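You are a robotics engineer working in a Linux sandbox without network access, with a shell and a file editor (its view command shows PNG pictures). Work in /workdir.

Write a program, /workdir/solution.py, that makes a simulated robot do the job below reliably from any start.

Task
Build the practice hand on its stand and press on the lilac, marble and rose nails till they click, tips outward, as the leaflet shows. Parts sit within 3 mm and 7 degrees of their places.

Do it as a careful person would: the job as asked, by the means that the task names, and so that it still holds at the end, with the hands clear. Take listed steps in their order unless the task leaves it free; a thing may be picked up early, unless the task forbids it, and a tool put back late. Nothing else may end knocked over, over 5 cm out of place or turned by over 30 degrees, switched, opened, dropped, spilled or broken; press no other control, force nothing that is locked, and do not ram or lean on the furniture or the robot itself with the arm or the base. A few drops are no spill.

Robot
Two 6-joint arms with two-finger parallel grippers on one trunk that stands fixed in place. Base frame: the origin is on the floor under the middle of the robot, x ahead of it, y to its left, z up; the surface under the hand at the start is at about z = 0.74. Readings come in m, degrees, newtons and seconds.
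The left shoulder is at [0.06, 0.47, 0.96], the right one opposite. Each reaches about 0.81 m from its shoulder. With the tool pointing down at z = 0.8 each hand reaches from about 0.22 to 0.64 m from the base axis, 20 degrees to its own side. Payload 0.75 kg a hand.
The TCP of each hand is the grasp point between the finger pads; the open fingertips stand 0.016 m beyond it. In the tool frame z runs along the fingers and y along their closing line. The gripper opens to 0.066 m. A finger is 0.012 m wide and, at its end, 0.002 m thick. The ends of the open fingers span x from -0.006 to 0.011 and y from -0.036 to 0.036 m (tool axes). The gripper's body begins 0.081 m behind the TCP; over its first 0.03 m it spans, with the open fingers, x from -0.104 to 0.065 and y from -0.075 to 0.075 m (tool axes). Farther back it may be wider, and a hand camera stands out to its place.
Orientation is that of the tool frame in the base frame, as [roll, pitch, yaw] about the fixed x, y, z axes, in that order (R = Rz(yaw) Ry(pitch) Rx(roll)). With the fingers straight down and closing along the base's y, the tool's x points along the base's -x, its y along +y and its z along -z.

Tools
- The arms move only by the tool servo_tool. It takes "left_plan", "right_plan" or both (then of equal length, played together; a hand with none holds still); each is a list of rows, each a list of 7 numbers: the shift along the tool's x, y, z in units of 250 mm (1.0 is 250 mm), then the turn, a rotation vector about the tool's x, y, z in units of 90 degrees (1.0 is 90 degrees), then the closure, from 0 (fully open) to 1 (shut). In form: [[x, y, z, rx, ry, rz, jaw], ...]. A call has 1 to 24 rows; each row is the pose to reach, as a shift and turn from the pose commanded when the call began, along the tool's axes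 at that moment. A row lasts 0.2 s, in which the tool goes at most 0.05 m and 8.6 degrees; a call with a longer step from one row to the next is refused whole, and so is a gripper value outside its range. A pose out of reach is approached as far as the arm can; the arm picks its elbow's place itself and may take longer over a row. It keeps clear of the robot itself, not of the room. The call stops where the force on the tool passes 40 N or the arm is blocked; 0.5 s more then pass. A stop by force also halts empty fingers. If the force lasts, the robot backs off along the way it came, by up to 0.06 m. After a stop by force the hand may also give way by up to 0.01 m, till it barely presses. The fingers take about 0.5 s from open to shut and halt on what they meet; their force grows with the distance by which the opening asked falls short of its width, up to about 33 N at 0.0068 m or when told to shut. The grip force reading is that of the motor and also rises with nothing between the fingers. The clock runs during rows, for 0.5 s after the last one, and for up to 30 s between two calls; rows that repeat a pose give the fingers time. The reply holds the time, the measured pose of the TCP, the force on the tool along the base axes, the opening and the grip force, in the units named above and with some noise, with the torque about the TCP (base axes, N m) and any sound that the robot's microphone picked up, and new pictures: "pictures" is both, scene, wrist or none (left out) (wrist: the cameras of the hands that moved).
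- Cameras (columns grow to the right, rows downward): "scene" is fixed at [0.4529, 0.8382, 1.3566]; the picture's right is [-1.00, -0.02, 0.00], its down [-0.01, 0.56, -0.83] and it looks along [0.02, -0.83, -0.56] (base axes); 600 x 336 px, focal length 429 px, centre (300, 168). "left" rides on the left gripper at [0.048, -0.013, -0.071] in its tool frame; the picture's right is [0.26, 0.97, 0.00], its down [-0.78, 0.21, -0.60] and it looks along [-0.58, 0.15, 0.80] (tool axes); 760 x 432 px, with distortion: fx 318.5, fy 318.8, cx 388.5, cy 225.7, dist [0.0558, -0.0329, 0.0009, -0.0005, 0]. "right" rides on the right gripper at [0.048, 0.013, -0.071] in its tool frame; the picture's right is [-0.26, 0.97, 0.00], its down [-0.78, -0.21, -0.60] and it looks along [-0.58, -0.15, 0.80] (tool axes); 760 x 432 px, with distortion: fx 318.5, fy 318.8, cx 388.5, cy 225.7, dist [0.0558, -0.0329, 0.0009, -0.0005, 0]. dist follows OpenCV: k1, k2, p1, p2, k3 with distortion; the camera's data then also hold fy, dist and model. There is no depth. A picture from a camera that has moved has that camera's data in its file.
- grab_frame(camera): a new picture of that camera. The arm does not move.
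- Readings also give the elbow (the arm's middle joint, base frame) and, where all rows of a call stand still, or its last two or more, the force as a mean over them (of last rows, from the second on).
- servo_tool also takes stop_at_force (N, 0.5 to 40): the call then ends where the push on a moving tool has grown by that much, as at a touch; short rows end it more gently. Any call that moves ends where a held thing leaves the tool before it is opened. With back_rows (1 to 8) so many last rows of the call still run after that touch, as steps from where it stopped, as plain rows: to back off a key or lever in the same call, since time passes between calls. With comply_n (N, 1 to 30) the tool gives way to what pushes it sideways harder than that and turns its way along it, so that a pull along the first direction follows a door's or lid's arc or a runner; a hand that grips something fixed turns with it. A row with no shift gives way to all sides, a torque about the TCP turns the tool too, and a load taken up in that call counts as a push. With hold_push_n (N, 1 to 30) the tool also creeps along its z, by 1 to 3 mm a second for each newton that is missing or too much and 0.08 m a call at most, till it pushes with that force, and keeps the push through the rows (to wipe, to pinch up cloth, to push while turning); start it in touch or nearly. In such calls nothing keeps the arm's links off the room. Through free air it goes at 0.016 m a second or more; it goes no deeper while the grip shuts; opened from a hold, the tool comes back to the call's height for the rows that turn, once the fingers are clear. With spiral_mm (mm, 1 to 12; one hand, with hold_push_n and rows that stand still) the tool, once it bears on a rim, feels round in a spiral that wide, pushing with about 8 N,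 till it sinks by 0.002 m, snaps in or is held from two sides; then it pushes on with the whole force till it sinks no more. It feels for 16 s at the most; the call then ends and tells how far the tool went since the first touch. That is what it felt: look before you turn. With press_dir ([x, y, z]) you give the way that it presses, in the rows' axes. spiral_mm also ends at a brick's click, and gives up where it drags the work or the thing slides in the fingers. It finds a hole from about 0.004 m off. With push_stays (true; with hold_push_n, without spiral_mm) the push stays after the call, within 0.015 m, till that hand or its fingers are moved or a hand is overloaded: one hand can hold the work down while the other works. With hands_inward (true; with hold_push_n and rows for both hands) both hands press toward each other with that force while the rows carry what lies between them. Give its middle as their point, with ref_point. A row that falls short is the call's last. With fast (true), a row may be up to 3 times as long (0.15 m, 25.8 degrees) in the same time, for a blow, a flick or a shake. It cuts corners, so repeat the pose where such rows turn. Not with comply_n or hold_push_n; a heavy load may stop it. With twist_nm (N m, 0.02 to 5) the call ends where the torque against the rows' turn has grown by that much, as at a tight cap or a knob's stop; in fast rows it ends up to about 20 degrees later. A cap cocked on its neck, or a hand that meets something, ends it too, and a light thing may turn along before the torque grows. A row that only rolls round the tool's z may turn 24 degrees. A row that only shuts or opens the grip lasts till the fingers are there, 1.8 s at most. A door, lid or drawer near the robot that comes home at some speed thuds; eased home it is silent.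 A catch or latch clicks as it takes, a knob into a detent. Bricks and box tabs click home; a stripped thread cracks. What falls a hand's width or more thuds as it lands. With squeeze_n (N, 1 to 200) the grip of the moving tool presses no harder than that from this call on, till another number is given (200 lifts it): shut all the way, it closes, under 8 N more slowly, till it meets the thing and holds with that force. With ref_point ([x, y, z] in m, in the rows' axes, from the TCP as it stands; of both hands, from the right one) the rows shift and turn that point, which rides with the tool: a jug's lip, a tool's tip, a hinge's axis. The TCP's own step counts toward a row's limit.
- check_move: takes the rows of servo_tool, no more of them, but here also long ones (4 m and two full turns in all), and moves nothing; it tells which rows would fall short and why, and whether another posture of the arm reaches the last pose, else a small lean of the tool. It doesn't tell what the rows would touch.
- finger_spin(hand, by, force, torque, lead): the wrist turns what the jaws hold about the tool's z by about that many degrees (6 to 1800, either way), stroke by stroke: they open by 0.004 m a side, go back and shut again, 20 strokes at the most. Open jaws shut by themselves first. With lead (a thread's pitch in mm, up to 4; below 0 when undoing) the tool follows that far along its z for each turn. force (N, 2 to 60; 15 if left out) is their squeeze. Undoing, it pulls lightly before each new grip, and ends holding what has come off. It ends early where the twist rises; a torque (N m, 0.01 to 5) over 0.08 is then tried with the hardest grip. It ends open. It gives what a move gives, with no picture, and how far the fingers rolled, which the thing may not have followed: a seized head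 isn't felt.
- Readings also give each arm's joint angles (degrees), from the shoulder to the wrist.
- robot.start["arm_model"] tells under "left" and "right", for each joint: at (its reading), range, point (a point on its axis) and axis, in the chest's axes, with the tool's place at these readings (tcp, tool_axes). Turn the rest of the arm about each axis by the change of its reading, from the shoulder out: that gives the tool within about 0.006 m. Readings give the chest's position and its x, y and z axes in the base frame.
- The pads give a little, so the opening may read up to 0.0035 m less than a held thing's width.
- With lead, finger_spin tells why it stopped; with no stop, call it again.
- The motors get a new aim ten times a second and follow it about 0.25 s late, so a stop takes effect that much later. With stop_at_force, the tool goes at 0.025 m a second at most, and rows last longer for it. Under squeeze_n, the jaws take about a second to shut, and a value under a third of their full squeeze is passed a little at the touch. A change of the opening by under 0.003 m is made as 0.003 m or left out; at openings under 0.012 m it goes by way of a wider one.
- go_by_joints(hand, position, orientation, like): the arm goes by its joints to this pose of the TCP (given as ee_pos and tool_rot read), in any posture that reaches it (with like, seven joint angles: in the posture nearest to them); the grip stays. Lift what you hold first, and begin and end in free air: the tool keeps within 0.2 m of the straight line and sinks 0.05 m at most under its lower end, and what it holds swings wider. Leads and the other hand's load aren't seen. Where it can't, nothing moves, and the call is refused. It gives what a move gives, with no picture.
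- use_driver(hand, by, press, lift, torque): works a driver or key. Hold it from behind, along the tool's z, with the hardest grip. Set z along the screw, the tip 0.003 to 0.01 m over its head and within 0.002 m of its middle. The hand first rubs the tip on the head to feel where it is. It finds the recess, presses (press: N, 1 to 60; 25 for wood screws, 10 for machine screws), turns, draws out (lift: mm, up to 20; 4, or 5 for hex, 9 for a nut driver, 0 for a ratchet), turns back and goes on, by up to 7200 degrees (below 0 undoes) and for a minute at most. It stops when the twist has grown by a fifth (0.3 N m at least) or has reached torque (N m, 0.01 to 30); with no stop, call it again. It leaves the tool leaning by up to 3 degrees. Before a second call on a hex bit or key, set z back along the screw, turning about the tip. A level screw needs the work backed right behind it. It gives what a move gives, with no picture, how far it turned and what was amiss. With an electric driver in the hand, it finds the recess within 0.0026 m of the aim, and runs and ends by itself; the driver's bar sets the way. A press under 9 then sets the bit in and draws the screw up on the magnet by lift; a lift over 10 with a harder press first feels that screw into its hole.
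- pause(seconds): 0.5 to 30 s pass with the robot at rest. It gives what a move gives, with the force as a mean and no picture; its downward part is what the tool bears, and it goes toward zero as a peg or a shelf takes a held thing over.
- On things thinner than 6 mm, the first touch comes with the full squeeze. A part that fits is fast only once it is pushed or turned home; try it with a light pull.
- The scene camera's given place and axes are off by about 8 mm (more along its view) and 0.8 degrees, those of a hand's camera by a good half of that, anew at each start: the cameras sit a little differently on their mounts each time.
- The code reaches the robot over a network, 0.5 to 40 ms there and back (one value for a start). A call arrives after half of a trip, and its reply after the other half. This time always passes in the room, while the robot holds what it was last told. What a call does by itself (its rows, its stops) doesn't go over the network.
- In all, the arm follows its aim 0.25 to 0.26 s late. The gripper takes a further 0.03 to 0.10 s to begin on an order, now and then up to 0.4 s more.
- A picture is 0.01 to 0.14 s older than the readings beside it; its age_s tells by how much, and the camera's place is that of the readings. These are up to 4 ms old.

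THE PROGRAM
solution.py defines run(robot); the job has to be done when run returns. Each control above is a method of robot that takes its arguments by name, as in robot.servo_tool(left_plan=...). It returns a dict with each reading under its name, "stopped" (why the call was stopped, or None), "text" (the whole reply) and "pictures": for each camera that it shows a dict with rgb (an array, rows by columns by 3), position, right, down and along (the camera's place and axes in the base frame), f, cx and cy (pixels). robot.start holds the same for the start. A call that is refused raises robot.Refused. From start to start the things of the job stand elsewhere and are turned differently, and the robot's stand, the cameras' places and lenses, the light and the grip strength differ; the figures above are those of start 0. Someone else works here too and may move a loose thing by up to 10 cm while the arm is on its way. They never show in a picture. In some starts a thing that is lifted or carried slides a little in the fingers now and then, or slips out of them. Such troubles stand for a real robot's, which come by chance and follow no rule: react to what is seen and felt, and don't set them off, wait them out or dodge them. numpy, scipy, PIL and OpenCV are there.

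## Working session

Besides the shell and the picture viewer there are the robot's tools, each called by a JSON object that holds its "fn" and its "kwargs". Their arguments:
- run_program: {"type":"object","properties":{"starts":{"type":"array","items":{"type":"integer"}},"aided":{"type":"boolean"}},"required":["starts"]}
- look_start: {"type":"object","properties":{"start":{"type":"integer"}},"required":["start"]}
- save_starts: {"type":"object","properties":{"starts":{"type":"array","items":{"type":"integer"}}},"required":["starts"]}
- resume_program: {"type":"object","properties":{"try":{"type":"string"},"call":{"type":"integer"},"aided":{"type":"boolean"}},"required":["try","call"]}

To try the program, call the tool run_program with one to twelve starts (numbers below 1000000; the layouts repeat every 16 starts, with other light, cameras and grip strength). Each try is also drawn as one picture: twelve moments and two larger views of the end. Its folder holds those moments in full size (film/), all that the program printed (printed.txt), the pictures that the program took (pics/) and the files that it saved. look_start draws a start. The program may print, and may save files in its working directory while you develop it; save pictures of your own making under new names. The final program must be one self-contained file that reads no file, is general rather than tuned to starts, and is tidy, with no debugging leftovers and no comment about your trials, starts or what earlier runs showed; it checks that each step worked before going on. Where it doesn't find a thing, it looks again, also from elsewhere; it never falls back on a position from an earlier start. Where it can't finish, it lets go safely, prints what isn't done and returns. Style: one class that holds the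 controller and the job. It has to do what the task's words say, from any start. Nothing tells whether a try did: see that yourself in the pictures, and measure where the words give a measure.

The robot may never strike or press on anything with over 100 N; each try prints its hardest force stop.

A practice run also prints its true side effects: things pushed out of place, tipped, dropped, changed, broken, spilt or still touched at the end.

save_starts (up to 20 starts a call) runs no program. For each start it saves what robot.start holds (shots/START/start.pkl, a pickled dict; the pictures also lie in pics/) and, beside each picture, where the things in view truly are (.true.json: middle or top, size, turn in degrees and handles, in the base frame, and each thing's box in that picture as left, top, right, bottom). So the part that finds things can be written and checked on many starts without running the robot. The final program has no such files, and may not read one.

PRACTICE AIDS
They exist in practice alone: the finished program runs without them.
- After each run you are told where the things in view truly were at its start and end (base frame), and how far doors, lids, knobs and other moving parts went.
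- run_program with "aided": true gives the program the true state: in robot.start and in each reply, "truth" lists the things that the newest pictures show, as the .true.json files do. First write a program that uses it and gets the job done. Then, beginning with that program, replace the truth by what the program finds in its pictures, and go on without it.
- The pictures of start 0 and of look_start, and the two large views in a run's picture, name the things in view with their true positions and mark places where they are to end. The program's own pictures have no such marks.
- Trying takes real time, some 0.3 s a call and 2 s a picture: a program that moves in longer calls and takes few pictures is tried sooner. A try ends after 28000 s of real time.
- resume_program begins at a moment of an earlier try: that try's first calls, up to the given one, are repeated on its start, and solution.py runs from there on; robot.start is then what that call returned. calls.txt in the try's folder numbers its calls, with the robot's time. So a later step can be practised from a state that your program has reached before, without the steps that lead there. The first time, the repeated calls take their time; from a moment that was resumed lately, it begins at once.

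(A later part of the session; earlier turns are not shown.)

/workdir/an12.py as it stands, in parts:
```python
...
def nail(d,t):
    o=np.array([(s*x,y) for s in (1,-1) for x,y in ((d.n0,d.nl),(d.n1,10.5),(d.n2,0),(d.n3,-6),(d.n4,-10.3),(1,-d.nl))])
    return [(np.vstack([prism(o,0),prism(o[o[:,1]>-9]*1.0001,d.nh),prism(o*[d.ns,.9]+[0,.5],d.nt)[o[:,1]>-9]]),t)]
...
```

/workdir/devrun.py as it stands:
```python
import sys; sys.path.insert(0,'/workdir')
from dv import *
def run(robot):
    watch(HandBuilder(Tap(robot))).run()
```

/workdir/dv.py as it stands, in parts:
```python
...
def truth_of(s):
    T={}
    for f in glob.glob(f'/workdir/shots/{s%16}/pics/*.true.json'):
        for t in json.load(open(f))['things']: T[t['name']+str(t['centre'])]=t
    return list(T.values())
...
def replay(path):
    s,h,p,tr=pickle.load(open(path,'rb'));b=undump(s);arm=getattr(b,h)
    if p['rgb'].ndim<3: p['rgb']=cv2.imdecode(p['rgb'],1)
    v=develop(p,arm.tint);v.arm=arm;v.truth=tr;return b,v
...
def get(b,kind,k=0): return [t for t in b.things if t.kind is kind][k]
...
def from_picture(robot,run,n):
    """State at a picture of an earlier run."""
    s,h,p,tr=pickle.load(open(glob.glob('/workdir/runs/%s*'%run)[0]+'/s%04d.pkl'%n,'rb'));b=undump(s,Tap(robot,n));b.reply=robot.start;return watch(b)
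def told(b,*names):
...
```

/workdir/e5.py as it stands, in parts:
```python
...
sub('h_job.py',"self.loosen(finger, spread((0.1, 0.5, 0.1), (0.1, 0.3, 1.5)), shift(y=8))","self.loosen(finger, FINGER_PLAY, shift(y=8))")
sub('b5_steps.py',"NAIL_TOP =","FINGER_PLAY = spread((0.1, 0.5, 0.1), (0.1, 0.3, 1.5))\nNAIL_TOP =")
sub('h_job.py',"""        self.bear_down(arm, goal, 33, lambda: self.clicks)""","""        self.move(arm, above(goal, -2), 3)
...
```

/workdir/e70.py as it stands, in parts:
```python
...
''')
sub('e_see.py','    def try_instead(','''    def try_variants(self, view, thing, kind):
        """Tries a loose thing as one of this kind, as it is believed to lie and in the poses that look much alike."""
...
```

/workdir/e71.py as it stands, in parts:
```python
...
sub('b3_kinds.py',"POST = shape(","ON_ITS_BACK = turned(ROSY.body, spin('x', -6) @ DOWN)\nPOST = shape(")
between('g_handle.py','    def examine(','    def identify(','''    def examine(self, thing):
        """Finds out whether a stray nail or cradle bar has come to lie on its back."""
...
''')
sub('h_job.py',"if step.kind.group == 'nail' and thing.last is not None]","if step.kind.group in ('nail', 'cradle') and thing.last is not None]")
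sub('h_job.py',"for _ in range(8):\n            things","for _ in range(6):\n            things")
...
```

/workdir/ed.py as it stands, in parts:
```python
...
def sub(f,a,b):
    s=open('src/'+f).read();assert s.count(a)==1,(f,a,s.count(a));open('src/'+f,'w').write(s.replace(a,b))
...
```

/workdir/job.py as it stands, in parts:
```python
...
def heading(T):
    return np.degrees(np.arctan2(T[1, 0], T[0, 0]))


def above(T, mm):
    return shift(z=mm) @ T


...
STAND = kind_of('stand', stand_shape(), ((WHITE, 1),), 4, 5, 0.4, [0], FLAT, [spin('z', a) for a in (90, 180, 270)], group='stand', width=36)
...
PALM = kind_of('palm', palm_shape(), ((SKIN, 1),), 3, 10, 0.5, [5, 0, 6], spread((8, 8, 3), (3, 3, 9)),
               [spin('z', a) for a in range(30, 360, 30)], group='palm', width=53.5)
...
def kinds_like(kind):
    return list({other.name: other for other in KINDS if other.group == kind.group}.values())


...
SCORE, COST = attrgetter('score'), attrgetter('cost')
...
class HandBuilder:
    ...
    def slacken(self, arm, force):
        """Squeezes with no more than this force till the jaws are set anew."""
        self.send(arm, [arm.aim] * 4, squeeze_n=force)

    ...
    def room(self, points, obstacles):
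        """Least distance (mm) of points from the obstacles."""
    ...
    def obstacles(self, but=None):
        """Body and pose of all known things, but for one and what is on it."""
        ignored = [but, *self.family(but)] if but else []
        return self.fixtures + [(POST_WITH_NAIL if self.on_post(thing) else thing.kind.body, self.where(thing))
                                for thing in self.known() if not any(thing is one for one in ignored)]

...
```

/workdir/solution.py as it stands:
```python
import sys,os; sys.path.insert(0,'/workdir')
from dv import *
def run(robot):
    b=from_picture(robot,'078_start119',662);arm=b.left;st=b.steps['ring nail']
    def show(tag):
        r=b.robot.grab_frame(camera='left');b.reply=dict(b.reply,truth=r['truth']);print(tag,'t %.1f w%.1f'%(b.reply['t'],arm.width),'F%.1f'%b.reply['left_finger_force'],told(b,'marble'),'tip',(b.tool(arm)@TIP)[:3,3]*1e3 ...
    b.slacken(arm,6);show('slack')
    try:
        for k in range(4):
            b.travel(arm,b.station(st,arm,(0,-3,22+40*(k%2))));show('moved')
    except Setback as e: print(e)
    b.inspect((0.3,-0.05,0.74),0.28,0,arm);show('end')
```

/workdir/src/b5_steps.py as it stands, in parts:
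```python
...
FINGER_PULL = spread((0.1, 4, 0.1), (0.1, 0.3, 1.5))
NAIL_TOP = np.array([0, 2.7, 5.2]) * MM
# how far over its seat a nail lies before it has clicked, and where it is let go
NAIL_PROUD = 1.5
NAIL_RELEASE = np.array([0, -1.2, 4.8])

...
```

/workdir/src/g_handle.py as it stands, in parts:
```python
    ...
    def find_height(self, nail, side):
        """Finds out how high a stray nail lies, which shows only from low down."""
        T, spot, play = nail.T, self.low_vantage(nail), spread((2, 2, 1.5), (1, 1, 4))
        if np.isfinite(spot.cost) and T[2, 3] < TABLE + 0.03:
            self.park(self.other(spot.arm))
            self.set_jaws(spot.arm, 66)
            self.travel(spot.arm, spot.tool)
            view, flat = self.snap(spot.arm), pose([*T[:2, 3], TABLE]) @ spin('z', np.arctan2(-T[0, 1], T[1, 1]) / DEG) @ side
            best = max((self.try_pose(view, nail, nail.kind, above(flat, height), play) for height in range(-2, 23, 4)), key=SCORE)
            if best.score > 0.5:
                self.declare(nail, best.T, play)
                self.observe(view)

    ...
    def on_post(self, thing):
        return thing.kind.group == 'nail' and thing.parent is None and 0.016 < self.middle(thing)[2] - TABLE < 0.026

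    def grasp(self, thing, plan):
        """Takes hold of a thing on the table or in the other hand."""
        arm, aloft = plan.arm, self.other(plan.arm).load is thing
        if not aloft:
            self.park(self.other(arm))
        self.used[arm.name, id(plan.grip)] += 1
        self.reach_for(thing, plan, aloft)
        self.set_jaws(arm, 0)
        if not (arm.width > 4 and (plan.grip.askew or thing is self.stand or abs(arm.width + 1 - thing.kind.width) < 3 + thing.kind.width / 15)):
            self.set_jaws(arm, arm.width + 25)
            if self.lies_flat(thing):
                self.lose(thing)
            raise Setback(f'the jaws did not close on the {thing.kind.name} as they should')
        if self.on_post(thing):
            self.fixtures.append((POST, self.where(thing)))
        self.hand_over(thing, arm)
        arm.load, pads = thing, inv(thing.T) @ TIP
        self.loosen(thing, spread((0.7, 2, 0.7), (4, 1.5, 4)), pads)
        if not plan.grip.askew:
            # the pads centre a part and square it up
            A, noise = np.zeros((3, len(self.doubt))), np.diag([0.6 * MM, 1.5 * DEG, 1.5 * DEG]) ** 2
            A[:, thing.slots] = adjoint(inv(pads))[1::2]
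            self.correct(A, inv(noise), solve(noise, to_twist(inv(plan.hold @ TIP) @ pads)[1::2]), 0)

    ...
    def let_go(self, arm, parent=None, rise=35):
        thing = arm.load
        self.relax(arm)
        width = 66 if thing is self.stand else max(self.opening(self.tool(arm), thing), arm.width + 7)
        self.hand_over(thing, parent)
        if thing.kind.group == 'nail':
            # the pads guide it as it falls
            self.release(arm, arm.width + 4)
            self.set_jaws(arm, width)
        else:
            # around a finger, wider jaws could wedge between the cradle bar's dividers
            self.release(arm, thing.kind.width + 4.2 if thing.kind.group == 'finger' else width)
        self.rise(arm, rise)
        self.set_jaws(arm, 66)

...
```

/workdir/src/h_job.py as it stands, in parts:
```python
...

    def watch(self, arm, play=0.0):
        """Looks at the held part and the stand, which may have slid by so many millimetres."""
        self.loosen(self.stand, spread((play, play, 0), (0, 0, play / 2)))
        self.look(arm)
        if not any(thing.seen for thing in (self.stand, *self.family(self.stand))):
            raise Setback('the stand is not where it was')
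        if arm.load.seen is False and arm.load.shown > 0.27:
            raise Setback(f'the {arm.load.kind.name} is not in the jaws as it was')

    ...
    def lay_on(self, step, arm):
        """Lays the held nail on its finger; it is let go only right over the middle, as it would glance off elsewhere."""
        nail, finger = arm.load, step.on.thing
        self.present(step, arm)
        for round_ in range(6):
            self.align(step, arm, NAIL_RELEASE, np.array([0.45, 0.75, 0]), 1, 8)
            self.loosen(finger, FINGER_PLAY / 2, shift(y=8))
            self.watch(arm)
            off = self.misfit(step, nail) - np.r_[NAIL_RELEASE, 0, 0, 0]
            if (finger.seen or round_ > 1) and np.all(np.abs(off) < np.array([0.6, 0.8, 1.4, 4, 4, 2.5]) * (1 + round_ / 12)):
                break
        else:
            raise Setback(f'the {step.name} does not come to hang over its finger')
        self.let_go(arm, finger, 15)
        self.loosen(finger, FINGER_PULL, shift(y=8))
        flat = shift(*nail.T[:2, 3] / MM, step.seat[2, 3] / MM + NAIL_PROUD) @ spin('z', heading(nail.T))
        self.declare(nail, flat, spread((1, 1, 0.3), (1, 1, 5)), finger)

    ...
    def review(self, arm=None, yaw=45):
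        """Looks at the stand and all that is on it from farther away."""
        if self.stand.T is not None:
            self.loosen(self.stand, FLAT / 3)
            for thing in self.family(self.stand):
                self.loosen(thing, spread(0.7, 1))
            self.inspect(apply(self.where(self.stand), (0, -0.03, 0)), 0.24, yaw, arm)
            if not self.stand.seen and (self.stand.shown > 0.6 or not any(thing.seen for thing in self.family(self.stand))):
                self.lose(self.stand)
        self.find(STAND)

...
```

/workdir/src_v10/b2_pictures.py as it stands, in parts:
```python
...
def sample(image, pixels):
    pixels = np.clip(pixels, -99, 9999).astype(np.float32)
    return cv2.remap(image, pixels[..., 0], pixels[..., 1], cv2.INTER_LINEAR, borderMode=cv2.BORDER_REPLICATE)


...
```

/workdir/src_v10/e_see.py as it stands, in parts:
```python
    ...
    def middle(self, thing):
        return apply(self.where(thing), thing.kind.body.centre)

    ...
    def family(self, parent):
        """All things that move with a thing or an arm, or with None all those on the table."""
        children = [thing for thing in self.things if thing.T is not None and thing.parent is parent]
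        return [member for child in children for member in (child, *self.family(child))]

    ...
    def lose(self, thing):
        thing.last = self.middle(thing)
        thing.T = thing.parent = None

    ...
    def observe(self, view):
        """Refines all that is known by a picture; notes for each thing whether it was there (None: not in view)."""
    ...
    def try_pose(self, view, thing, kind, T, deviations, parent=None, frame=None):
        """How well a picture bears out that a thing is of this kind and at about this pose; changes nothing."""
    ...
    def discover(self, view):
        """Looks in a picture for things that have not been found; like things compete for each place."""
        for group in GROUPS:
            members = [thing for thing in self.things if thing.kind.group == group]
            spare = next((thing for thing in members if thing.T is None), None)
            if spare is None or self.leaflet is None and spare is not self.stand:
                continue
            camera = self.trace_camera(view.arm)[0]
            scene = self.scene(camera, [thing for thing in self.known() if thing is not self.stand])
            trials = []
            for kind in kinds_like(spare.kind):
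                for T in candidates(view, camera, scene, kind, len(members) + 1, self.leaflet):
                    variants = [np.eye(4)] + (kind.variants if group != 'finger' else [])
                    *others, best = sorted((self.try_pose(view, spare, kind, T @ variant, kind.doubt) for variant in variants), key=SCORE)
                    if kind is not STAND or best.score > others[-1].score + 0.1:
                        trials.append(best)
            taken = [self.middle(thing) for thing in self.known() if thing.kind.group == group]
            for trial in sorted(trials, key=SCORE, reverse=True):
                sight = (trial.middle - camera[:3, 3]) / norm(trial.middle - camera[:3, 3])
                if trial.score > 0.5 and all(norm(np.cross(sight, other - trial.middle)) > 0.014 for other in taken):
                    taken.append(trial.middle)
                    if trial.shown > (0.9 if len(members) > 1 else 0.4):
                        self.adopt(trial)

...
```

```bash
cd /workdir && sed -i "s/b.slacken(arm,6);show('slack')/b.slacken(arm,200);show('hard')/" solution.py && cat src/f_plan.py
```

```text
    # ------------------------------------------------------------ planning

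    def other(self, arm):
        return self.left if arm is self.right else self.right

    def room(self, points, obstacles):
        """Least distance (mm) of points from the obstacles."""
        least = 0.1
        for body, T in obstacles:
            near = points[norm(points - apply(T, body.centre), axis=1) < body.radius + 0.02]
            if len(near):
                least = min(least, distance_to(body, apply(inv(T), near)))
        return least / MM

    def jaw_room(self, tool, width, obstacles):
        """The room for jaws so wide, which may come down on a board."""
        jaws = apply(tool, jaw_points(width))
        return self.room(jaws, [(body, T) for body, T in obstacles if BOARD not in body.tones or body.centre[2] > jaws[:, 2].min()])

    def obstacles(self, but=None):
        """Body and pose of all known things, but for one and what is on it."""
        ignored = [but, *self.family(but)] if but else []
        return self.fixtures + [(POST_WITH_NAIL if self.on_post(thing) else thing.kind.body, self.where(thing))
                                for thing in self.known() if not any(thing is one for one in ignored)]

    def stretch(self, arm, wrists):
        """How awkward places of the wrist are to reach."""
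        reach = norm(wrists - arm.points[1], axis=-1)
        return np.where((reach > REACH) | (reach < 0.2), np.inf, (np.maximum(reach - 0.54, 0) / 0.02) ** 2)

    def strain(self, arm, tool, width, obstacles, own=(), depth=0):
        """How awkward a tool pose is, with jaws so wide and a command so deep; infinite if out of reach or blocked."""
        stretch = self.stretch(arm, apply(tool, WRIST))
        if np.isinf(stretch):
            return np.inf
        housing, jaw_room = apply(tool, HOUSING), self.jaw_room(tool, width, obstacles)
        housing_room = min(self.room(housing, [*obstacles, *own]), (housing[:, 2].min() - TABLE) / MM - 4)
        q = self.joints_for(arm, tool) if housing_room > 2 and jaw_room > -1.5 else None
        platform_room = -1 if q is None else (apply(above(self.chain(arm, q)[0], -depth), HOUSING)[:, ::2] - PLATFORM).max(1).min() / MM
        if platform_room < 0:
            return np.inf
        into_leaflet = housing[:, 0] - max(0.55 if self.leaflet is None else self.leaflet[0], tool[0, 3] + 0.02) - 0.4 * (housing[:, 2] - TABLE)
        margins = np.minimum(q - arm.limits[:, 0], arm.limits[:, 1] - q) / DEG
        lacks = np.r_[(20 - housing_room) / 6, 2 - jaw_room, (16 - platform_room) / 6, into_leaflet.max() / 0.01,
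                      (20 - margins) / 10, (30 - q[4] / DEG) / 10]
        return stretch + np.sum(np.maximum(lacks, 0) ** 2)

    def strains(self, thing, grips, T):
        """The strain for each arm and grip on a thing at a pose."""
        obstacles, body, width = self.obstacles(thing), thing.kind.body, min(thing.kind.width + 6, 66)
        return np.array([[self.strain(arm, T @ grip.T, width, obstacles, [(body, T)]) for grip in grips] for arm in self.arms])

    def cheapest(self, costs, grips):
        k, g = np.unravel_index(costs.argmin(), costs.shape)
        return Bag(cost=costs[k, g], arm=self.arms[k], grip=grips[g], hold=grips[g].T, put=None, then=None)

    def seat_of(self, step):
        """Where a part belongs, also before what it goes on is there."""
        return (self.where(step.on.thing) if step.on.done else self.seat_of(step.on)) @ step.seat

    def fitting_costs(self, step, thing):
        """For each arm and grip, how awkward it is to fit the part with it."""
        seat, grips = self.seat_of(step), thing.kind.grips
        costs = np.array([np.inf if grip.askew else grip.cost + grip.crowding for grip in grips]) + self.strains(thing, grips, seat)
        wrists = np.array([apply(seat @ shift(*step.fit.way[0]) @ grip.T, WRIST) for grip in grips])
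        return np.where([np.isinf(self.stretch(arm, wrists)) for arm in self.arms], np.inf, costs)

    def taking_costs(self, thing, grips, side=np.eye(4)):
        """For each arm and grip, how awkward it is to take a thing with it; grips that this step has used before cost more."""
        uses = [[self.used[arm.name, id(grip)] for grip in grips] for arm in self.arms]
        return self.strains(thing, grips, self.where(thing) @ side) + 3 * np.array(uses)

    def plan(self, step, thing):
        """The arm and grip to take a part with; put is where the tool sets it down if that grip cannot fit it."""
        T, grips, give = self.where(thing), thing.kind.grips, self.fitting_costs(step, thing)
        again = give + (thing.kind.group == 'nail') * slant_costs(grips)
        if thing.kind.group in END_GRIPS and T[2, 2] < 0.6:
            return self.plan_turnover(thing, give)
        if thing.kind.group == 'nail' and T[2, 2] < 0:
            return self.plan_flip(thing, again)
        take = self.taking_costs(thing, grips) + self.lies_flat(thing) * slant_costs(grips)
        best = self.cheapest(take + give, grips)
        if self.engaged(step, thing):
            best.hold = shift(z=2 * (thing.kind.group == 'nail')) @ best.hold
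        elif best.cost > RELAY_COST + 3:
            best = min(best, self.plan_relay(thing, (grips, take + [grip.cost for grip in grips]), (grips, again)), key=COST)
        return best

    def plan_turnover(self, thing, give):
        """For a part that has rolled over: one hand takes it by its end and offers it to the other in the air."""
        T, grips, ends = self.where(thing), thing.kind.grips, END_GRIPS[thing.kind.group]
        side = turned(thing.kind.body, spin('y', -90 * round(np.arctan2(-T[2, 0], T[2, 2]) / (90 * DEG))))
        take = self.taking_costs(thing, ends, side) + [end.cost for end in ends]
        give = np.minimum(give, 2 * RELAY_COST) + [np.inf if grip.askew else grip.cost for grip in grips]
        firsts, seconds = np.array([side @ end.T @ TIP for end in ends]), np.array([grip.T @ TIP for grip in grips])
        angles = np.arccos(np.clip(firsts[:, :3, 2] @ seconds[:, :3, 2].T, -1, 1)) / DEG
        apart = (cdist(firsts[:, :3, 3], seconds[:, :3, 3]) > 0.023) & (np.abs(angles - 110) < 55)
        bounds = take[:, :, None] + give[::-1, None] + np.where(apart, ((angles - 90) / 12) ** 2, np.inf)
        best = Bag(cost=np.inf)
        for k, i, j in zip(*np.unravel_index(np.argsort(bounds, None)[:600], bounds.shape)):
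            if bounds[k, i, j] >= best.cost - 1:
                break
            arm, taker, hold = self.arms[k], self.arms[1 - k], side @ ends[i].T
            for air in self.meeting_poses(arm, firsts[i], seconds[j]):
                cost = bounds[k, i, j]
                for mm, width in (0, thing.kind.width + 6), (38, 66):
                    if cost < best.cost:
                        cost += self.strain(taker, air @ shift(z=mm) @ grips[j].T, width, [(OTHER_HAND, air @ hold)])
                if cost < best.cost:
                    cost += self.strain(arm, air @ hold, thing.kind.width, [])
                if cost < best.cost:
                    best = Bag(cost=cost, arm=arm, grip=ends[i], hold=hold, put=None, air=air,
                               then=Bag(arm=taker, grip=grips[j], hold=grips[j].T))
        return best

    def meeting_poses(self, arm, first, second):
        """Poses of a part at which this arm's fingertips and the other's, given in its frame, come to it from their own sides."""
        a, b = first[:3, 2], second[:3, 2]
        y, z = (b - a) * arm.side / norm(b - a), -(a + b) / norm(a + b)
        between = inv(pose((first + second)[:3, 3] / 2, np.c_[np.cross(y, z), y, z]))
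        return [pose((x, y, 0.89)) @ spin('z', yaw) @ between for x, y, yaw in product((0.32, 0.39), (-0.05, 0.05), (0, 30, -30))]

    def plan_flip(self, thing, give):
        """For a nail on its back: flips it over if it can well be taken for that, or else moves it to where it can."""
        grips, take = thing.kind.grips, self.taking_costs(thing, [FLIP_TAKE], ON_ITS_BACK)
        for margin in (0.03, 0.015) if take.min() < 15 else ():
            plan = self.plan_relay(thing, (FLIP_ENDS, take + [end.cost for end in FLIP_ENDS]), (grips, give), margin)
            if np.isfinite(plan.cost):
                plan.grip = FLIP_TAKE
                break
        else:
            take = self.taking_costs(thing, grips, ON_ITS_BACK) + [grip.cost for grip in grips] + slant_costs(grips) / 4
            plan = self.plan_relay(thing, (grips, take), ([FLIP_TAKE], np.zeros((2, 1))), 0.02)
        if np.isfinite(plan.cost):
            plan.hold = ON_ITS_BACK @ plan.grip.T
        return plan

    def free_places(self, thing, margin):
        """Poses at which a part would lie on a flat spot with so much empty room around it."""
        grid, body = 0.004, thing.kind.body
        xs, ys = np.arange(self.table_edge + 0.012, self.leaflet[0], grid), np.arange(-0.3, 0.4, grid)
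        floor = np.stack(np.broadcast_arrays(xs[:, None], ys, TABLE), -1)
        eye = np.array([0.4, 0, 20.0])
        others = [(own, inv(pose(eye)) @ T) for own, T in self.obstacles(thing)]
        heights = np.maximum((1 - first_met(others, floor.reshape(-1, 3) - eye)[0]) * (eye[2] - TABLE), 0).reshape(floor.shape[:2])
        heights = np.pad(heights, 1, constant_values=1)
        low, high = body.points.min(0) - margin, body.points.max(0) + margin
        footprint = box(np.linspace(low[0], high[0], 12), np.linspace(low[1], high[1], 16), (0,))
        places = []
        for x, y, yaw in product(xs[::4], ys[::6], range(0, 360, 30)):
            T = pose((x, y, TABLE)) @ spin('z', yaw) @ pose(-body.centre * (1, 1, 0))
            cells = np.clip(np.round((apply(T, footprint)[:, :2] - (xs[0], ys[0])) / grid).astype(int) + 1, 0, np.array(heights.shape) - 1)
            under = heights[cells[:, 0], cells[:, 1]]
            if under.max() < 0.012 and np.ptp(under) < 0.0015:
                places.append(above(T, (under.max() - body.points[:, 2].min()) / MM))
        return np.array(places).reshape(-1, 4, 4)

    def plan_relay(self, thing, first, second, margin=0.012):
        """Finds a place to set a part down with one of the first grips and take it with one of the second.

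        Each comes as the grips and their costs for either arm.
        """
        places, obstacles, width = self.free_places(thing, margin), self.obstacles(thing), min(thing.kind.width + 10, 66)
        legs = []
        for grips, costs in first, second:
            wrists = np.einsum('pij,gj->pgi', places[:, :3, :3], [apply(grip.T, WRIST) for grip in grips]) + places[:, None, :3, 3]
            rough = np.stack([self.stretch(arm, wrists) for arm in self.arms], 1) + costs
            legs.append((rough.reshape(len(places), costs.size), costs, grips))
        best = Bag(cost=np.inf)
        detour = 3 * norm(places[:, :3, 3] - self.where(thing)[:3, 3], axis=1)
        bounds = RELAY_COST + detour + sum(rough.min(1) for rough, _, _ in legs)
        for p in np.argsort(bounds)[:300]:
            if bounds[p] >= best.cost - 1:
                break
            choices = []
            for rough, costs, grips in legs:
                options = [np.unravel_index(i, costs.shape) for i in np.argsort(rough[p])[:4]]
                choices.append(min((costs[k, g] + self.strain(self.arms[k], places[p] @ grips[g].T, width, obstacles), k, g) for k, g in options))
            cost, k, g = choices[0]
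            cost += choices[1][0] + detour[p] + RELAY_COST
            if cost < best.cost:
                grip = first[0][g]
                best = Bag(cost=cost, arm=self.arms[k], grip=grip, hold=grip.T, put=places[p] @ grip.T, then=None)
        return best

    def plan_hold(self, arm, finger, busy):
        """A pose in which shut jaws hold the palm down near a finger, clear of the other hand at its poses."""
        palm = self.steps['palm'].thing
        T, obstacles = self.where(palm), self.obstacles(palm) + self.family_shapes(palm) + [(OTHER_HAND, tool) for tool in busy]
        costs = [hold.cost + norm((hold.T @ TIP - finger.T)[:2, 3]) / 0.015 for hold in PALM_HOLDS]
        bounds = costs + self.stretch(arm, np.array([apply(T @ hold.T, WRIST) for hold in PALM_HOLDS]))
        best = Bag(cost=np.inf)
        for k in np.argsort(bounds):
            if bounds[k] >= best.cost - 1:
                break
            cost = 0
            for mm in (0, 30):
                if cost < best.cost:
                    tool = above(T @ PALM_HOLDS[k].T, mm)
                    cost = max(cost, costs[k] + self.strain(arm, tool, 0, obstacles, [(PALM.body, T)], PRESS_DEPTH))
            if cost < best.cost:
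                best = Bag(cost=cost, T=PALM_HOLDS[k].T)
        return best

    def plan_press(self, nail):
        """The arm and the turn of its tool to press a nail with, and where the other hand holds the palm."""
        T, options = self.where(nail), []
        for arm, press in product(self.arms, NAIL_PRESSES):
            tool = self.pressing_pose(nail, T @ press.T)
            change = norm(to_twist(inv(self.tool(arm)) @ tool) / spread(200, 30))
            cost = press.cost + press.crowding + min(change, 2) + 3 * self.used[arm.name, id(press)]
            options.append(Bag(cost=cost + self.strain(arm, tool, 0, self.obstacles(nail.parent), depth=PRESS_DEPTH), arm=arm, press=press, tool=tool))
        best = Bag(cost=np.inf)
        for option in sorted(options, key=COST)[:20]:
            if option.cost + 6 < best.cost:
                option.hold = self.plan_hold(self.other(option.arm), nail.parent, [above(option.tool, mm) for mm in (0, 20)])
                option.cost += option.hold.cost
                best = min(best, option, key=COST)
        return best

    def pressing_pose(self, nail, turn):
        """The pose, turned like this, in which shut jaws touch a nail's top."""
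        return pose(apply(self.where(nail), NAIL_TOP) - turn[:3, :3] @ lowest_corner(turn), turn[:3, :3])

    def family_shapes(self, thing):
        return [(member.kind.body, self.where(member)) for member in self.family(thing)]

    def best_stand_shift(self):
        """How far to pull the stand so that the arms reach the work on it, the palm's seat with the arm that can fetch the palm."""
        T, obstacles, palm = self.where(self.stand), self.obstacles(self.stand), self.steps['palm']
        take = self.taking_costs(self.find(PALM)[0], PALM.grips)
        take = np.minimum(take, np.minimum(take.min(1, keepdims=True), RELAY_COST) + RELAY_COST)
        jobs = [(step, step.kind.grips, take * 2 if step is palm else 0) for step in self.work() if not step.done]
        jobs += [(palm, PALM_HOLDS, np.array(barred)) for barred in ([[0], [np.inf]], [[np.inf], [0]])]
        jobs = [(np.array([apply(self.seat_of(step) @ grip.T, WRIST) for grip in grips]),
                 np.array([np.inf if grip.askew else grip.cost for grip in grips]) + extra) for step, grips, extra in jobs]
        plate = apply(T, box(np.linspace(-90, 90, 19), np.linspace(-100, 100, 21), (3,)) * MM)

        def cost(move):
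            effort = sum(min(60, np.min([self.stretch(arm, wrists + move) for arm in self.arms] + costs)) for wrists, costs in jobs)
            overlap = max(0, -min(self.room(plate + move * share, obstacles) for share in (0.3, 0.6, 1)))
            strip = ((plate + move)[:, 0].min() - self.table_edge) / MM
            return effort + 3 * overlap + max(0, -strip) + np.clip(80 - strip, 0, 40) / 2 + (3 + norm(move) / 0.012) * move.any()

        return min((np.array([x, y, 0]) * MM for x in range(0, -181, -15) for y in (0, 10, -10, 20, -20, 35, -35, 50, -50)), key=cost)

    def vantage(self, arm, target, distance, yaw):
        """A pose from which the camera looks down at the target, at about this heading, or None."""
        best = np.inf, None
        for turn, pitch in product((0, 25, -25, 50, -50), (-20, -5, 10, 25)):
            T = self.aim_camera(arm, spin('z', yaw + turn) @ spin('y', -pitch) @ DOWN, target, distance)
            cost = (turn / 40) ** 2 + ((pitch + 15) / 25) ** 2
            if cost < best[0]:
                best = min(best, (cost + self.strain(arm, T, 66, []), T), key=lambda option: option[0])
        return best[1]

    def low_vantage(self, thing):
        """The arm and a pose from which its camera sees a thing closely and from low down."""
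        options = []
        for arm, yaw, lean in product(self.arms, range(0, 360, 30), (42, 30, 18)):
            T = self.aim_camera(arm, spin('z', yaw) @ spin('y', -lean) @ DOWN, self.middle(thing), 0.12)
            T = above(T, max(0, TABLE + 0.025 - apply(T, jaw_points(66))[:, 2].min()) / MM)
            options.append(Bag(cost=self.strain(arm, T, 66, self.obstacles()) + (42 - lean) / 3, arm=arm, tool=T))
        return min(options, key=COST)

    def aim_camera(self, arm, turn, target, distance):
        """The pose with this turn from which the camera shows the target clear of the jaws."""
        sight = np.array([-0.42, 0.1 * arm.side, 0.9])
        return pose(target - turn[:3, :3] @ (sight / norm(sight) * distance + arm.mount[:3, 3]), turn[:3, :3])
```

{"fn": "resume_program", "kwargs": {"try": "078_start119", "call": 662, "aided": true}}

```text
start 119: the program ran to its end; ended at 1635 s after 7 calls; force stops 0; side effects: none; picture: runs/082_start119/film.png
truly, at the start (base frame, m): hand stand middle [0.456, 0.076, 0.759], turned -84.0 degrees; purple cradle bar middle [0.347, 0.28, 0.756], turned -87.0 degrees; practice palm middle [0.491, 0.284, 0.758], turned -37.0 degrees; long practice finger middle [0.364, -0.12, 0.754], turned 173.0 degrees; practice thumb middle [0.499, -0.067, 0.754], turned 107.0 degrees; medium practice finger middle [0.437, -0.17, 0.754], turned -90.0 degrees; short practice finger middle [0.445, -0.21, 0.754], turned -90.0 degrees; medium practice finger middle [0.434, -0.31, 0.75], turned -162.0 degrees; marble nail middle [0.322, -0.09, 0.76], turned -90.0 degrees; lilac nail middle [0.322, -0.13, 0.76], turned -90.0 degrees; rose nail middle [0.322, -0.17, 0.76], turned -90.0 degrees;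 marble nail middle [0.322, -0.21, 0.76], turned -90.0 degrees; lilac nail middle [0.322, -0.25, 0.76], turned -90.0 degrees; finger board middle [0.395, -0.17, 0.749], turned -90.0 degrees; palm board middle [0.425, 0.283, 0.743], turned -87.0 degrees; leaflet middle [0.748, 0.167, 0.873], turned -80.0 degrees
truly, at the end (base frame, m): hand stand middle [0.456, 0.076, 0.759], turned -84.0 degrees; purple cradle bar middle [0.39, 0.08, 0.76], turned -84.0 degrees; practice palm middle [0.483, 0.083, 0.776], turned -85.0 degrees; practice thumb middle [0.459, 0.025, 0.775], turned -33.0 degrees; medium practice finger middle [0.389, 0.093, 0.775], turned -90.0 degrees; short practice finger middle [0.401, 0.12, 0.775], turned -105.0 degrees; medium practice finger middle [0.401, 0.038, 0.775], turned -62.0 degrees; lilac nail middle [0.322, -0.13, 0.76], turned -90.0 degrees; rose nail middle [0.322, -0.17, 0.76], turned -90.0 degrees; marble nail middle [0.344, 0.061, 0.742], turned 169.0 degrees; lilac nail middle [0.322, -0.25, 0.76], turned -90.0 degrees; finger board middle [0.395, -0.17, 0.749], turned -90.0 degrees; palm board middle [0.425, 0.283, 0.743], turned -87.0 degrees
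hard t 1623.6 w12.6 F33.2 marble [293. -35. 758.] y178 t3; tip [289.4 -42.4 757.1]
the marble nail slipped out
end t 1633.9 w65.9 F0.1 marble [344.  61. 742.] y169 t0; tip [203.5 -20.9 895.5]
```

```bash
cd /workdir && cat an103.py; grep -n "def candidates" -A62 src/b2_pictures.py; grep -n "def develop" -A36 src/b2_pictures.py; cat src/b3_kinds.py
```

```text
from dv import *
import job
run=glob.glob('/workdir/runs/078_start117*')[0];ims=[]
T=pose((0.455,0.286,TABLE+0.005))@spin('z',58)@pose(-PALM.body.centre*(1,1,0))
for f in sorted(glob.glob(run+'/s*.pkl'))[int(sys.argv[1])::2]:
    n=int(f[-8:-4]);b,v=replay(f)
    if v.arm.name!='left': continue
    b.observe(v)
    palm=get(b,PALM);cam=b.trace_camera(v.arm)[0]
    t=b.try_pose(v,palm,PALM,T,PALM.doubt)
    scene=b.scene(cam,[x for x in b.known() if x is not b.stand]);out=[]
    keep=v.maps[SKIN]
    for lk,g in ((0.2,0),(0.4,1)):
        PALM.likeness=lk;v.maps[SKIN]=np.maximum(keep,g*v.glare);c=candidates(v,cam,scene,PALM,2,b.leaflet);v.maps[SKIN]=keep;o=''
        for x in c:
            best=max((b.try_pose(v,palm,PALM,x@var,PALM.doubt) for var in [np.eye(4)]+PALM.variants),key=SCORE)
            o+=' %.2f(%.1f)@%.0f/%.0f'%(best.score,best.shown,norm((best.fitted-T)[:2,3])*1e3,heading(inv(T)@best.fitted))
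        out.append(o)
    print(n,'true %.2f sh %.1f'%(t.score,t.shown),out,flush=True)
218:def candidates(view, camera, scene, kind, most, leaflet):
219-    """Poses on the table at which a picture looks like a thing of this kind, leaving out what the scene explains."""
220-    body, grid = kind.body, kind.grid * MM
221-    height = TABLE + kind.lies[0] * MM
222-    xs, ys = np.arange(0.2, 0.78, grid), np.arange(-0.52, 0.52, grid)
223-    rays = apply(inv(camera), np.stack(np.broadcast_arrays(xs[None], ys[:, None], height + body.centre[2]), -1))
224-    pixels = project(view, rays)
225-    free = in_frame(view, pixels) & (norm(rays, axis=2) < 0.5)
226-    if leaflet is not None:
227-        free &= (xs[None] < leaflet[0] + 0.03) | (np.abs(ys[:, None] - leaflet[1]) > 0.26)
228-    depth, met = first_met(scene, rays[free])
229-    free[free] = depth > 0.995
230-    layers = [(tone, share, ((sample(view.maps[tone], pixels) - 0.5) * free).astype(np.float32)) for tone, share in kind.tones]
231-    rows, columns = np.nonzero(cv2.blur(layers[0][2], (5, 5)) > 0.25)
232-    if not len(rows):
233-        return []
234-    cells = int(body.radius / grid) + 5
235-    y0, x0 = max(rows.min() - cells, 0), max(columns.min() - cells, 0)
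236-    window = np.s_[y0:rows.max() + cells, x0:columns.max() + cells]
237-    yaws = np.arange(0, 360, kind.yaw_step)
238-    scores = np.array([sum(share * cv2.filter2D(layer[window], -1, stencil(body, tone, yaw, grid, cells),
239-                                                borderType=cv2.BORDER_CONSTANT) for tone, share, layer in layers) for yaw in yaws])
240-    best, found = scores.max(0), []
241-    while len(found) < most and best.max() > kind.likeness:
242-        row, column = np.unravel_index(best.argmax(), best.shape)
243-        T = pose((xs[x0 + column], ys[y0 + row], height)) @ spin('z', yaws[scores[:, row, column].argmax()])
244-        found.append(T @ pose(-body.centre * (1, 1, 0)))
245-        cv2.circle(best, (int(column), int(row)), int(0.7 * body.radius / grid), 0, -1)
246-    return found
247-
248-
249-def lightness(view, T, points):
250-    """Logarithmic brightness at a grid of points (mm) of a body at T in the camera frame."""
251-    return np.log(sample(view.rgb, project(view, apply(T, points * MM))) + 8).mean(2)
252-
253-
254-def shows_nail_underside(view, T):
255-    """A nail's flat underside is evenly lit, while its arched top has a flank that is darker than its middle line."""
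256-    y = np.linspace(-6, 10, 40)
257-    x = np.outer((0, 0.3, -0.3, 0.85, -0.85), np.interp(y, (-6, 1, 10), (6.2, 7.3, 7.25)))
258-    light = np.percentile(lightness(view, T, np.stack(np.broadcast_arrays(x, y, 0), -1)), 90, axis=1)
259-    return light[:3].max() - light[3:].min() < 0.045
260-
261-
262-def shows_cradle_underside(view, T):
263-    """The cradle bar's underside has peg holes, which are darker than all around them."""
264-    patch = box((-2, 0, 2), (-1.5, 0, 1.5), (20 if inv(T)[2, 3] > 0 else 0.9,))
265-    spots = np.array([(side * x, y, 0) for side in (1, -1) for x, y in ((30, -2), (21, -3.5), (39, 0.5), (28, 6), (32, -10))])
266-    light = np.median(lightness(view, T, spots[:, None] + patch), 1).reshape(2, -1)
267-    return np.max(light[:, 1:].min(1) - light[:, 0]) > 0.45
268-
269-
270-def floor_votes(view, camera, scene, floor):
271-    """Where on a grid a picture shows the table top ending towards the robot, and where a board (+) or none (-)."""
272-    rays = apply(inv(camera), floor)
273-    pixels = project(view, rays)
274-    free = in_frame(view, pixels)
275-    free[free] = np.isinf(first_met(scene, rays[free])[0])
276-    log = np.log(sample(view.rgb, pixels) + 8)
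277-    ends = np.roll(sample(view.maps[WOOD], pixels), -1, 0) * (norm(log - np.roll(log, 2, 0), axis=2) > 0.2)
278-    return np.array([ends * cv2.erode(free.astype(np.uint8), np.ones((7, 5), np.uint8)), free * (sample(view.maps[BOARD], pixels) - 0.3)])
42:def develop(picture, tint):
43-    """A picture with its lens data and, for each tone, a map of where it shows."""
44-    light, u, v = colours(picture['rgb'])
45-    u, v = u - tint[0], v - tint[1]
46-    rgb = cv2.GaussianBlur(picture['rgb'].astype(np.float32), (0, 0), 0.7)
47-    warm = expit((0.07 - v + u) / 0.025)
48-    glare = np.clip((rgb[..., 0] - 246) / 6, 0, 1)
49-    skin = expit((u + 1.05 * v - 0.02) / 0.02) * expit((u - 0.14) / 0.02) * expit(-v / 0.03) * expit((light - 3.7) / 0.12)
50-    maps = {
51-        # where red is overexposed, skin looks like wood
52-        SKIN: np.maximum(skin, 0.45 * glare * expit((-0.1 - v) / 0.02)),
53-        WHITE: expit((v + 0.10) / 0.025) * expit((0.15 - u) / 0.025) * warm * expit((light - 4.45) / 0.12),
54-        BOARD: expit((v - u - 0.07) / 0.03) * expit((0.03 - u) / 0.02),
55-        PURPLE: expit((u + v - 0.26) / 0.06) * expit((v - 0.5 * u - 0.02) / 0.04) * expit((u - 0.06) / 0.03),
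56-        ROSE: expit((u + v - 0.42) / 0.06) * expit((0.5 * u - v) / 0.04),
57-        PALE: np.clip((0.35 - np.hypot(1.4 * u, v)) / 0.2, 0, 1) * warm * expit((light - 4.0) / 0.15),
58-        WOOD: np.maximum(np.abs(u - 0.19) < 0.07, glare) * (np.abs(v + 0.235) < 0.11) * (light > 4.3),
59-    }
60-    # in tinted shade, a tone still stands out from its surroundings in some grade, where it is plausible at all
61-    grades = {SKIN: (u, skin), WHITE: (np.clip(v, -0.3, 0.02) * warm, expit((v + 0.17) / 0.02) * expit((light - 4.6) / 0.1))}
62-    return Bag(rgb=rgb, maps=maps, grades=grades, glare=glare,
63-               focal=np.array([picture['f'], picture.get('fy', picture['f'])]),
64-               centre=np.array([picture['cx'], picture['cy']]), dist=np.asarray(picture.get('dist', np.zeros(5))))
65-
66-
67-def outline(view, body, T, scene, gap=3.0):
68-    """Visible outline points of a body at T in the camera frame, and how a twist of it moves them in the picture."""
69-    eye = inv(T)[:3, 3]
70-    facing = np.einsum('efk,ek->ef', body.normals, eye - body.edges[:, 0]) > 0
71-    rim = (facing[:, 0] != facing[:, 1]) & (body.tones[body.owner] != HIDDEN)
72-    ends, owner = body.edges[rim], body.owner[rim]
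73-    seen = apply(T, ends)
74-    length = norm(np.diff(seen[..., :2] / np.maximum(seen[..., 2:], 0.03), axis=1)[:, 0], axis=1) * view.focal[0]
75-    total = np.r_[0, np.cumsum(np.minimum(length, 1500))]
76-    at = np.arange(gap / 2, total[-1], gap)
77-    e = np.searchsorted(total, at, side='right') - 1
78-    along = ends[e, 1] - ends[e, 0]
# ---------------------------------------------------------------- the things

def turned(body, turn):
    """A turn about the middle of a body."""
    return pose(body.centre) @ turn @ pose(-body.centre)


def kind_of(name, body, tones, grid, yaw_step, likeness, lies, doubt, variants=(), **more):
    """lies: height of the origin over the table (mm), first the likeliest; variants: turns that look much alike."""
    return Bag(name=name, body=body, tones=tones, grid=grid, yaw_step=yaw_step, likeness=likeness, lies=lies, doubt=doubt,
               variants=[turned(body, turn) for turn in variants], **more)


def finger_kind(name, length, half_width, half_height):
    return kind_of(name, finger_shape(length, half_width, half_height), ((SKIN, 0.75), (PALE, 0.25)), 2, 6, 0.45,
                   half_height + np.array([3, 0, 6]), spread((8, 8, 4), (6, 6, 6)),
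                   [spin('y', roll) for roll in (90, -90, 180)], group='finger', length=length, width=2 * half_width + 0.5)


def nail_kind(name, tone):
    return kind_of(name, nail_shape(tone), ((tone, 1),), 1.5, 15, 0.55, [18, 0, 6], spread((6, 6, 9), (4, 4, 12)),
                   [spin('z', 180)], group='nail', width=14.2)


FLAT = spread((12, 12, 0.2), (0.1, 0.1, 5))
STAND = kind_of('stand', stand_shape(), ((WHITE, 1),), 4, 5, 0.4, [0], FLAT, [spin('z', a) for a in (90, 180, 270)], group='stand', width=36)
CRADLE = kind_of('cradle bar', cradle_shape(), ((PURPLE, 1),), 3, 5, 0.5, [4, 0, 6], spread((8, 8, 4), (7, 5, 6)),
                 [spin('z', 180)], group='cradle', width=23.5)
PALM = kind_of('palm', palm_shape(), ((SKIN, 1),), 3, 10, 0.5, [5, 0, 6], spread((8, 8, 3), (3, 3, 9)),
               [spin('z', a) for a in range(30, 360, 30)], group='palm', width=53.5)
LONG = finger_kind('long finger', 84.25, 8.05, 8)
MEDIUM = finger_kind('medium finger', 74.15, 8.05, 8)
SHORT = finger_kind('short finger', 58.15, 7.33, 8)
THUMB = finger_kind('thumb', 56.2, 9.58, 8.95)
MARBLE, LILAC, ROSY = nail_kind('marble nail', PALE), nail_kind('lilac nail', PURPLE), nail_kind('rose nail', ROSE)
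ON_ITS_BACK = turned(ROSY.body, spin('x', -6) @ DOWN)
POST = shape((box((-4, 4), (-8, 8), (-12, 0)), GREY))
POST_WITH_NAIL = shape((box((-9, 9), (-15, 15), (-12, 6)), GREY))
KINDS = STAND, CRADLE, PALM, LONG, MEDIUM, MEDIUM, SHORT, THUMB, MARBLE, MARBLE, LILAC, LILAC, ROSY


def kinds_like(kind):
    return list({other.name: other for other in KINDS if other.group == kind.group}.values())
```

```bash
cd /workdir && cp -r src src_v11 && python3 - <<'P'
from ed import *
sub('b2_pictures.py','''def candidates(view, camera, scene, kind, most, leaflet):
    """Poses on the table at which a picture looks like a thing of this kind, leaving out what the scene explains."""''',
'''def candidates(view, camera, scene, kind, most, leaflet, glaring):
    """Poses on the table at which a picture looks like a thing of this kind, leaving out what the scene explains.

    With glaring, all that is overexposed passes for its colour.
    """''')
sub('b2_pictures.py','''    layers = [(tone, share, ((sample(view.maps[tone], pixels) - 0.5) * free).astype(np.float32)) for tone, share in kind.tones]''',
'''    layers = [(tone, share, ((sample(np.maximum(view.maps[tone], glaring * view.glare), pixels) - 0.5) * free).astype(np.float32))
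              for tone, share in kind.tones]''')
sub('b2_pictures.py','best.max() > kind.likeness:','best.max() > kind.likeness - 0.13 * glaring:')
sub('e_see.py','''            for kind in kinds_like(spare.kind):
                for T in candidates(view, camera, scene, kind, len(members) + 1, self.leaflet):''',
'''            for kind, glaring in product(kinds_like(spare.kind), {False, group == 'palm' and view.glare.mean() > 0.01}):
                for T in candidates(view, camera, scene, kind, len(members) + 1, self.leaflet, glaring):''')
sub('e_see.py','''                    if kind is not STAND or best.score > others[-1].score + 0.1:''','''                    if best.score > (others[-1].score + 0.1 if kind is STAND else 0.55 * glaring):''')
sub('h_job.py','''            if not self.stand.seen and (self.stand.shown > 0.6 or not any(thing.seen for thing in self.family(self.stand))):
                self.lose(self.stand)''','''            if self.stand.seen is False and self.stand.shown > 0.6 or not self.work_in_sight():
                self.lose(self.stand)''')
sub('h_job.py','''        if not any(thing.seen for thing in (self.stand, *self.family(self.stand))):
            raise''','''        if not self.work_in_sight():
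            raise''')
sub('h_job.py','''    def watch(self, arm, play=0.0):''','''    def work_in_sight(self):
        return any(thing.seen for thing in (self.stand, *self.family(self.stand)))

    def watch(self, arm, play=0.0):''')
sub('g_handle.py','''            best = max((self.try_pose(view, nail, nail.kind, above(flat, height), play) for height in range(-2, 23, 4)), key=SCORE)
            if best.score > 0.5:''','''            trials = [self.try_pose(view, nail, nail.kind, above(flat, height), play) for height in range(-2, 23, 4)]
            best = max(trials, key=lambda trial: trial.score * (self.room(trial.middle[None], self.obstacles(nail)) > 0.5))
            if best.score > 0.5:''')
sub('b5_steps.py','[0, -1.2, 4.8]','[0, -1.2, 5.4]')
sub('h_job.py','[0.6, 0.8, 1.4, 4, 4, 2.5]','[0.6, 0.8, 1.2, 4, 4, 2.5]')
sub('g_handle.py','''        if self.on_post(thing):
            self.fixtures.append''','''        if thing.kind.group == 'nail':
            # its sloping flanks would shoot it out of a hard grip
            self.slacken(arm, NAIL_SQUEEZE)
        if self.on_post(thing):
            self.fixtures.append''')
sub('b5_steps.py','''NAIL_TOP =''','''NAIL_SQUEEZE = 8
NAIL_TOP =''')
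P
./build.sh; cat > an107.py <<'P'
from dv import *
run=glob.glob('/workdir/runs/%s*'%sys.argv[1])[0]
for f in sorted(glob.glob(run+'/s*.pkl'))[:int(sys.argv[2])]:
    n=int(f[-8:-4]);b,v=replay(f)
    b.observe(v);palm=get(b,PALM)
    if palm.T is not None: b.lose(palm)
    t0=time.time();b.discover(v)
    print(n,v.arm.name[0],'glare %.3f'%v.glare.mean(),'%.1fs'%(time.time()-t0),palm.T is not None and (b.middle(palm)*1e3,round(heading(palm.T)),round(palm.hit,2),round(palm.shown,2)))
P
python3 an107.py 078_start117 24
```

```text
4 r glare 0.207 3.8s False
7 r glare 0.068 3.3s False
10 r glare 0.089 1.3s False
12 r glare 0.097 2.1s False
15 r glare 0.064 1.0s False
18 l glare 0.351 1.4s False
21 l glare 0.364 1.6s (array([452.9, 286.8, 756.7]), 59, np.float64(0.73), np.float64(0.73))
24 l glare 0.550 1.8s (array([453.3, 286.8, 756.4]), 59, np.float64(0.8), np.float64(0.62))
26 l glare 0.443 2.1s (array([454. , 288.1, 755.8]), 59, np.float64(0.8), np.float64(0.99))
29 l glare 0.506 1.8s (array([454.4, 287. , 754.4]), 59, np.float64(0.77), np.float64(0.99))
32 r glare 0.135 2.0s False
35 r glare 0.054 1.9s False
38 r glare 0.078 0.2s False
40 r glare 0.024 0.8s False
43 r glare 0.047 0.2s False
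46 l glare 0.400 1.3s False
49 r glare 0.231 0.8s False
51 r glare 0.067 0.2s False
53 r glare 0.023 0.1s False
55 l glare 0.421 0.8s (array([455.3, 287.6, 755.6]), 58, np.float64(0.81), np.float64(0.64))
57 l glare 0.523 0.8s (array([455.7, 287.7, 756.1]), 59, np.float64(0.84), np.float64(1.0))
59 l glare 0.391 1.1s (array([456.9, 281.8, 759.6]), 53, np.float64(0.61), np.float64(0.74))
62 r glare 0.119 0.6s False
64 r glare 0.207 0.5s False
```

```bash
cd /workdir && cat > an108.py <<'P'
from dv import *
for run in sorted(glob.glob('/workdir/runs/07[38]_start*')):
    s=int(run.split('start')[1]);tr=[t for t in truth_of(s) if t['name']=='practice palm'][0];o=[]
    for f in sorted(glob.glob(run+'/s*.pkl'))[:10]:
        n=int(f[-8:-4]);b,v=replay(f)
        if v.glare.mean()<0.05: continue
        b.observe(v);palm=get(b,PALM)
        if palm.T is not None: b.lose(palm)
        job.GROUPS=('stand','palm');b.discover(v)
        if palm.T is not None: o.append('%.0f/%.0f(%.2f)'%(norm(b.middle(palm)-tr['centre'])*1e3,(heading(palm.T)-tr['yaw']+180)%360-180,palm.hit))
        else: o.append('-')
    print(s,' '.join(o),flush=True)
P
timeout 560 python3 an108.py
```

```text
1000 
108 
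111 - - - - 3/-0(0.81) 4/-0(0.83) 4/-1(0.84)
2026 
2051 - 4/-0(0.75) 4/0(0.85) 3/0(0.86) 3/0(0.82)
2058 
2059 7/-1(0.86) 3/-0(0.88) 2/0(0.88)
2072 3/0(0.88) 4/1(0.87) 5/1(0.88)
96 
97 
98 - - - 4/-0(0.88)
99 - -
112 
113 11/-0(0.87) 10/0(0.85)
114 2/-0(0.88)
115 -
116 
117 - - - - - - 2/-0(0.73) 2/0(0.80) 2/-0(0.80) 4/0(0.77)
118 4/0(0.84) -
119 11/-1(0.78)
120 
121 
122 
123 
```

```bash
cd /workdir && cp devrun.py solution.py && df -h /workdir | tail -1
```

```text
/dev/vda        252G   20G   62G  24% /
```

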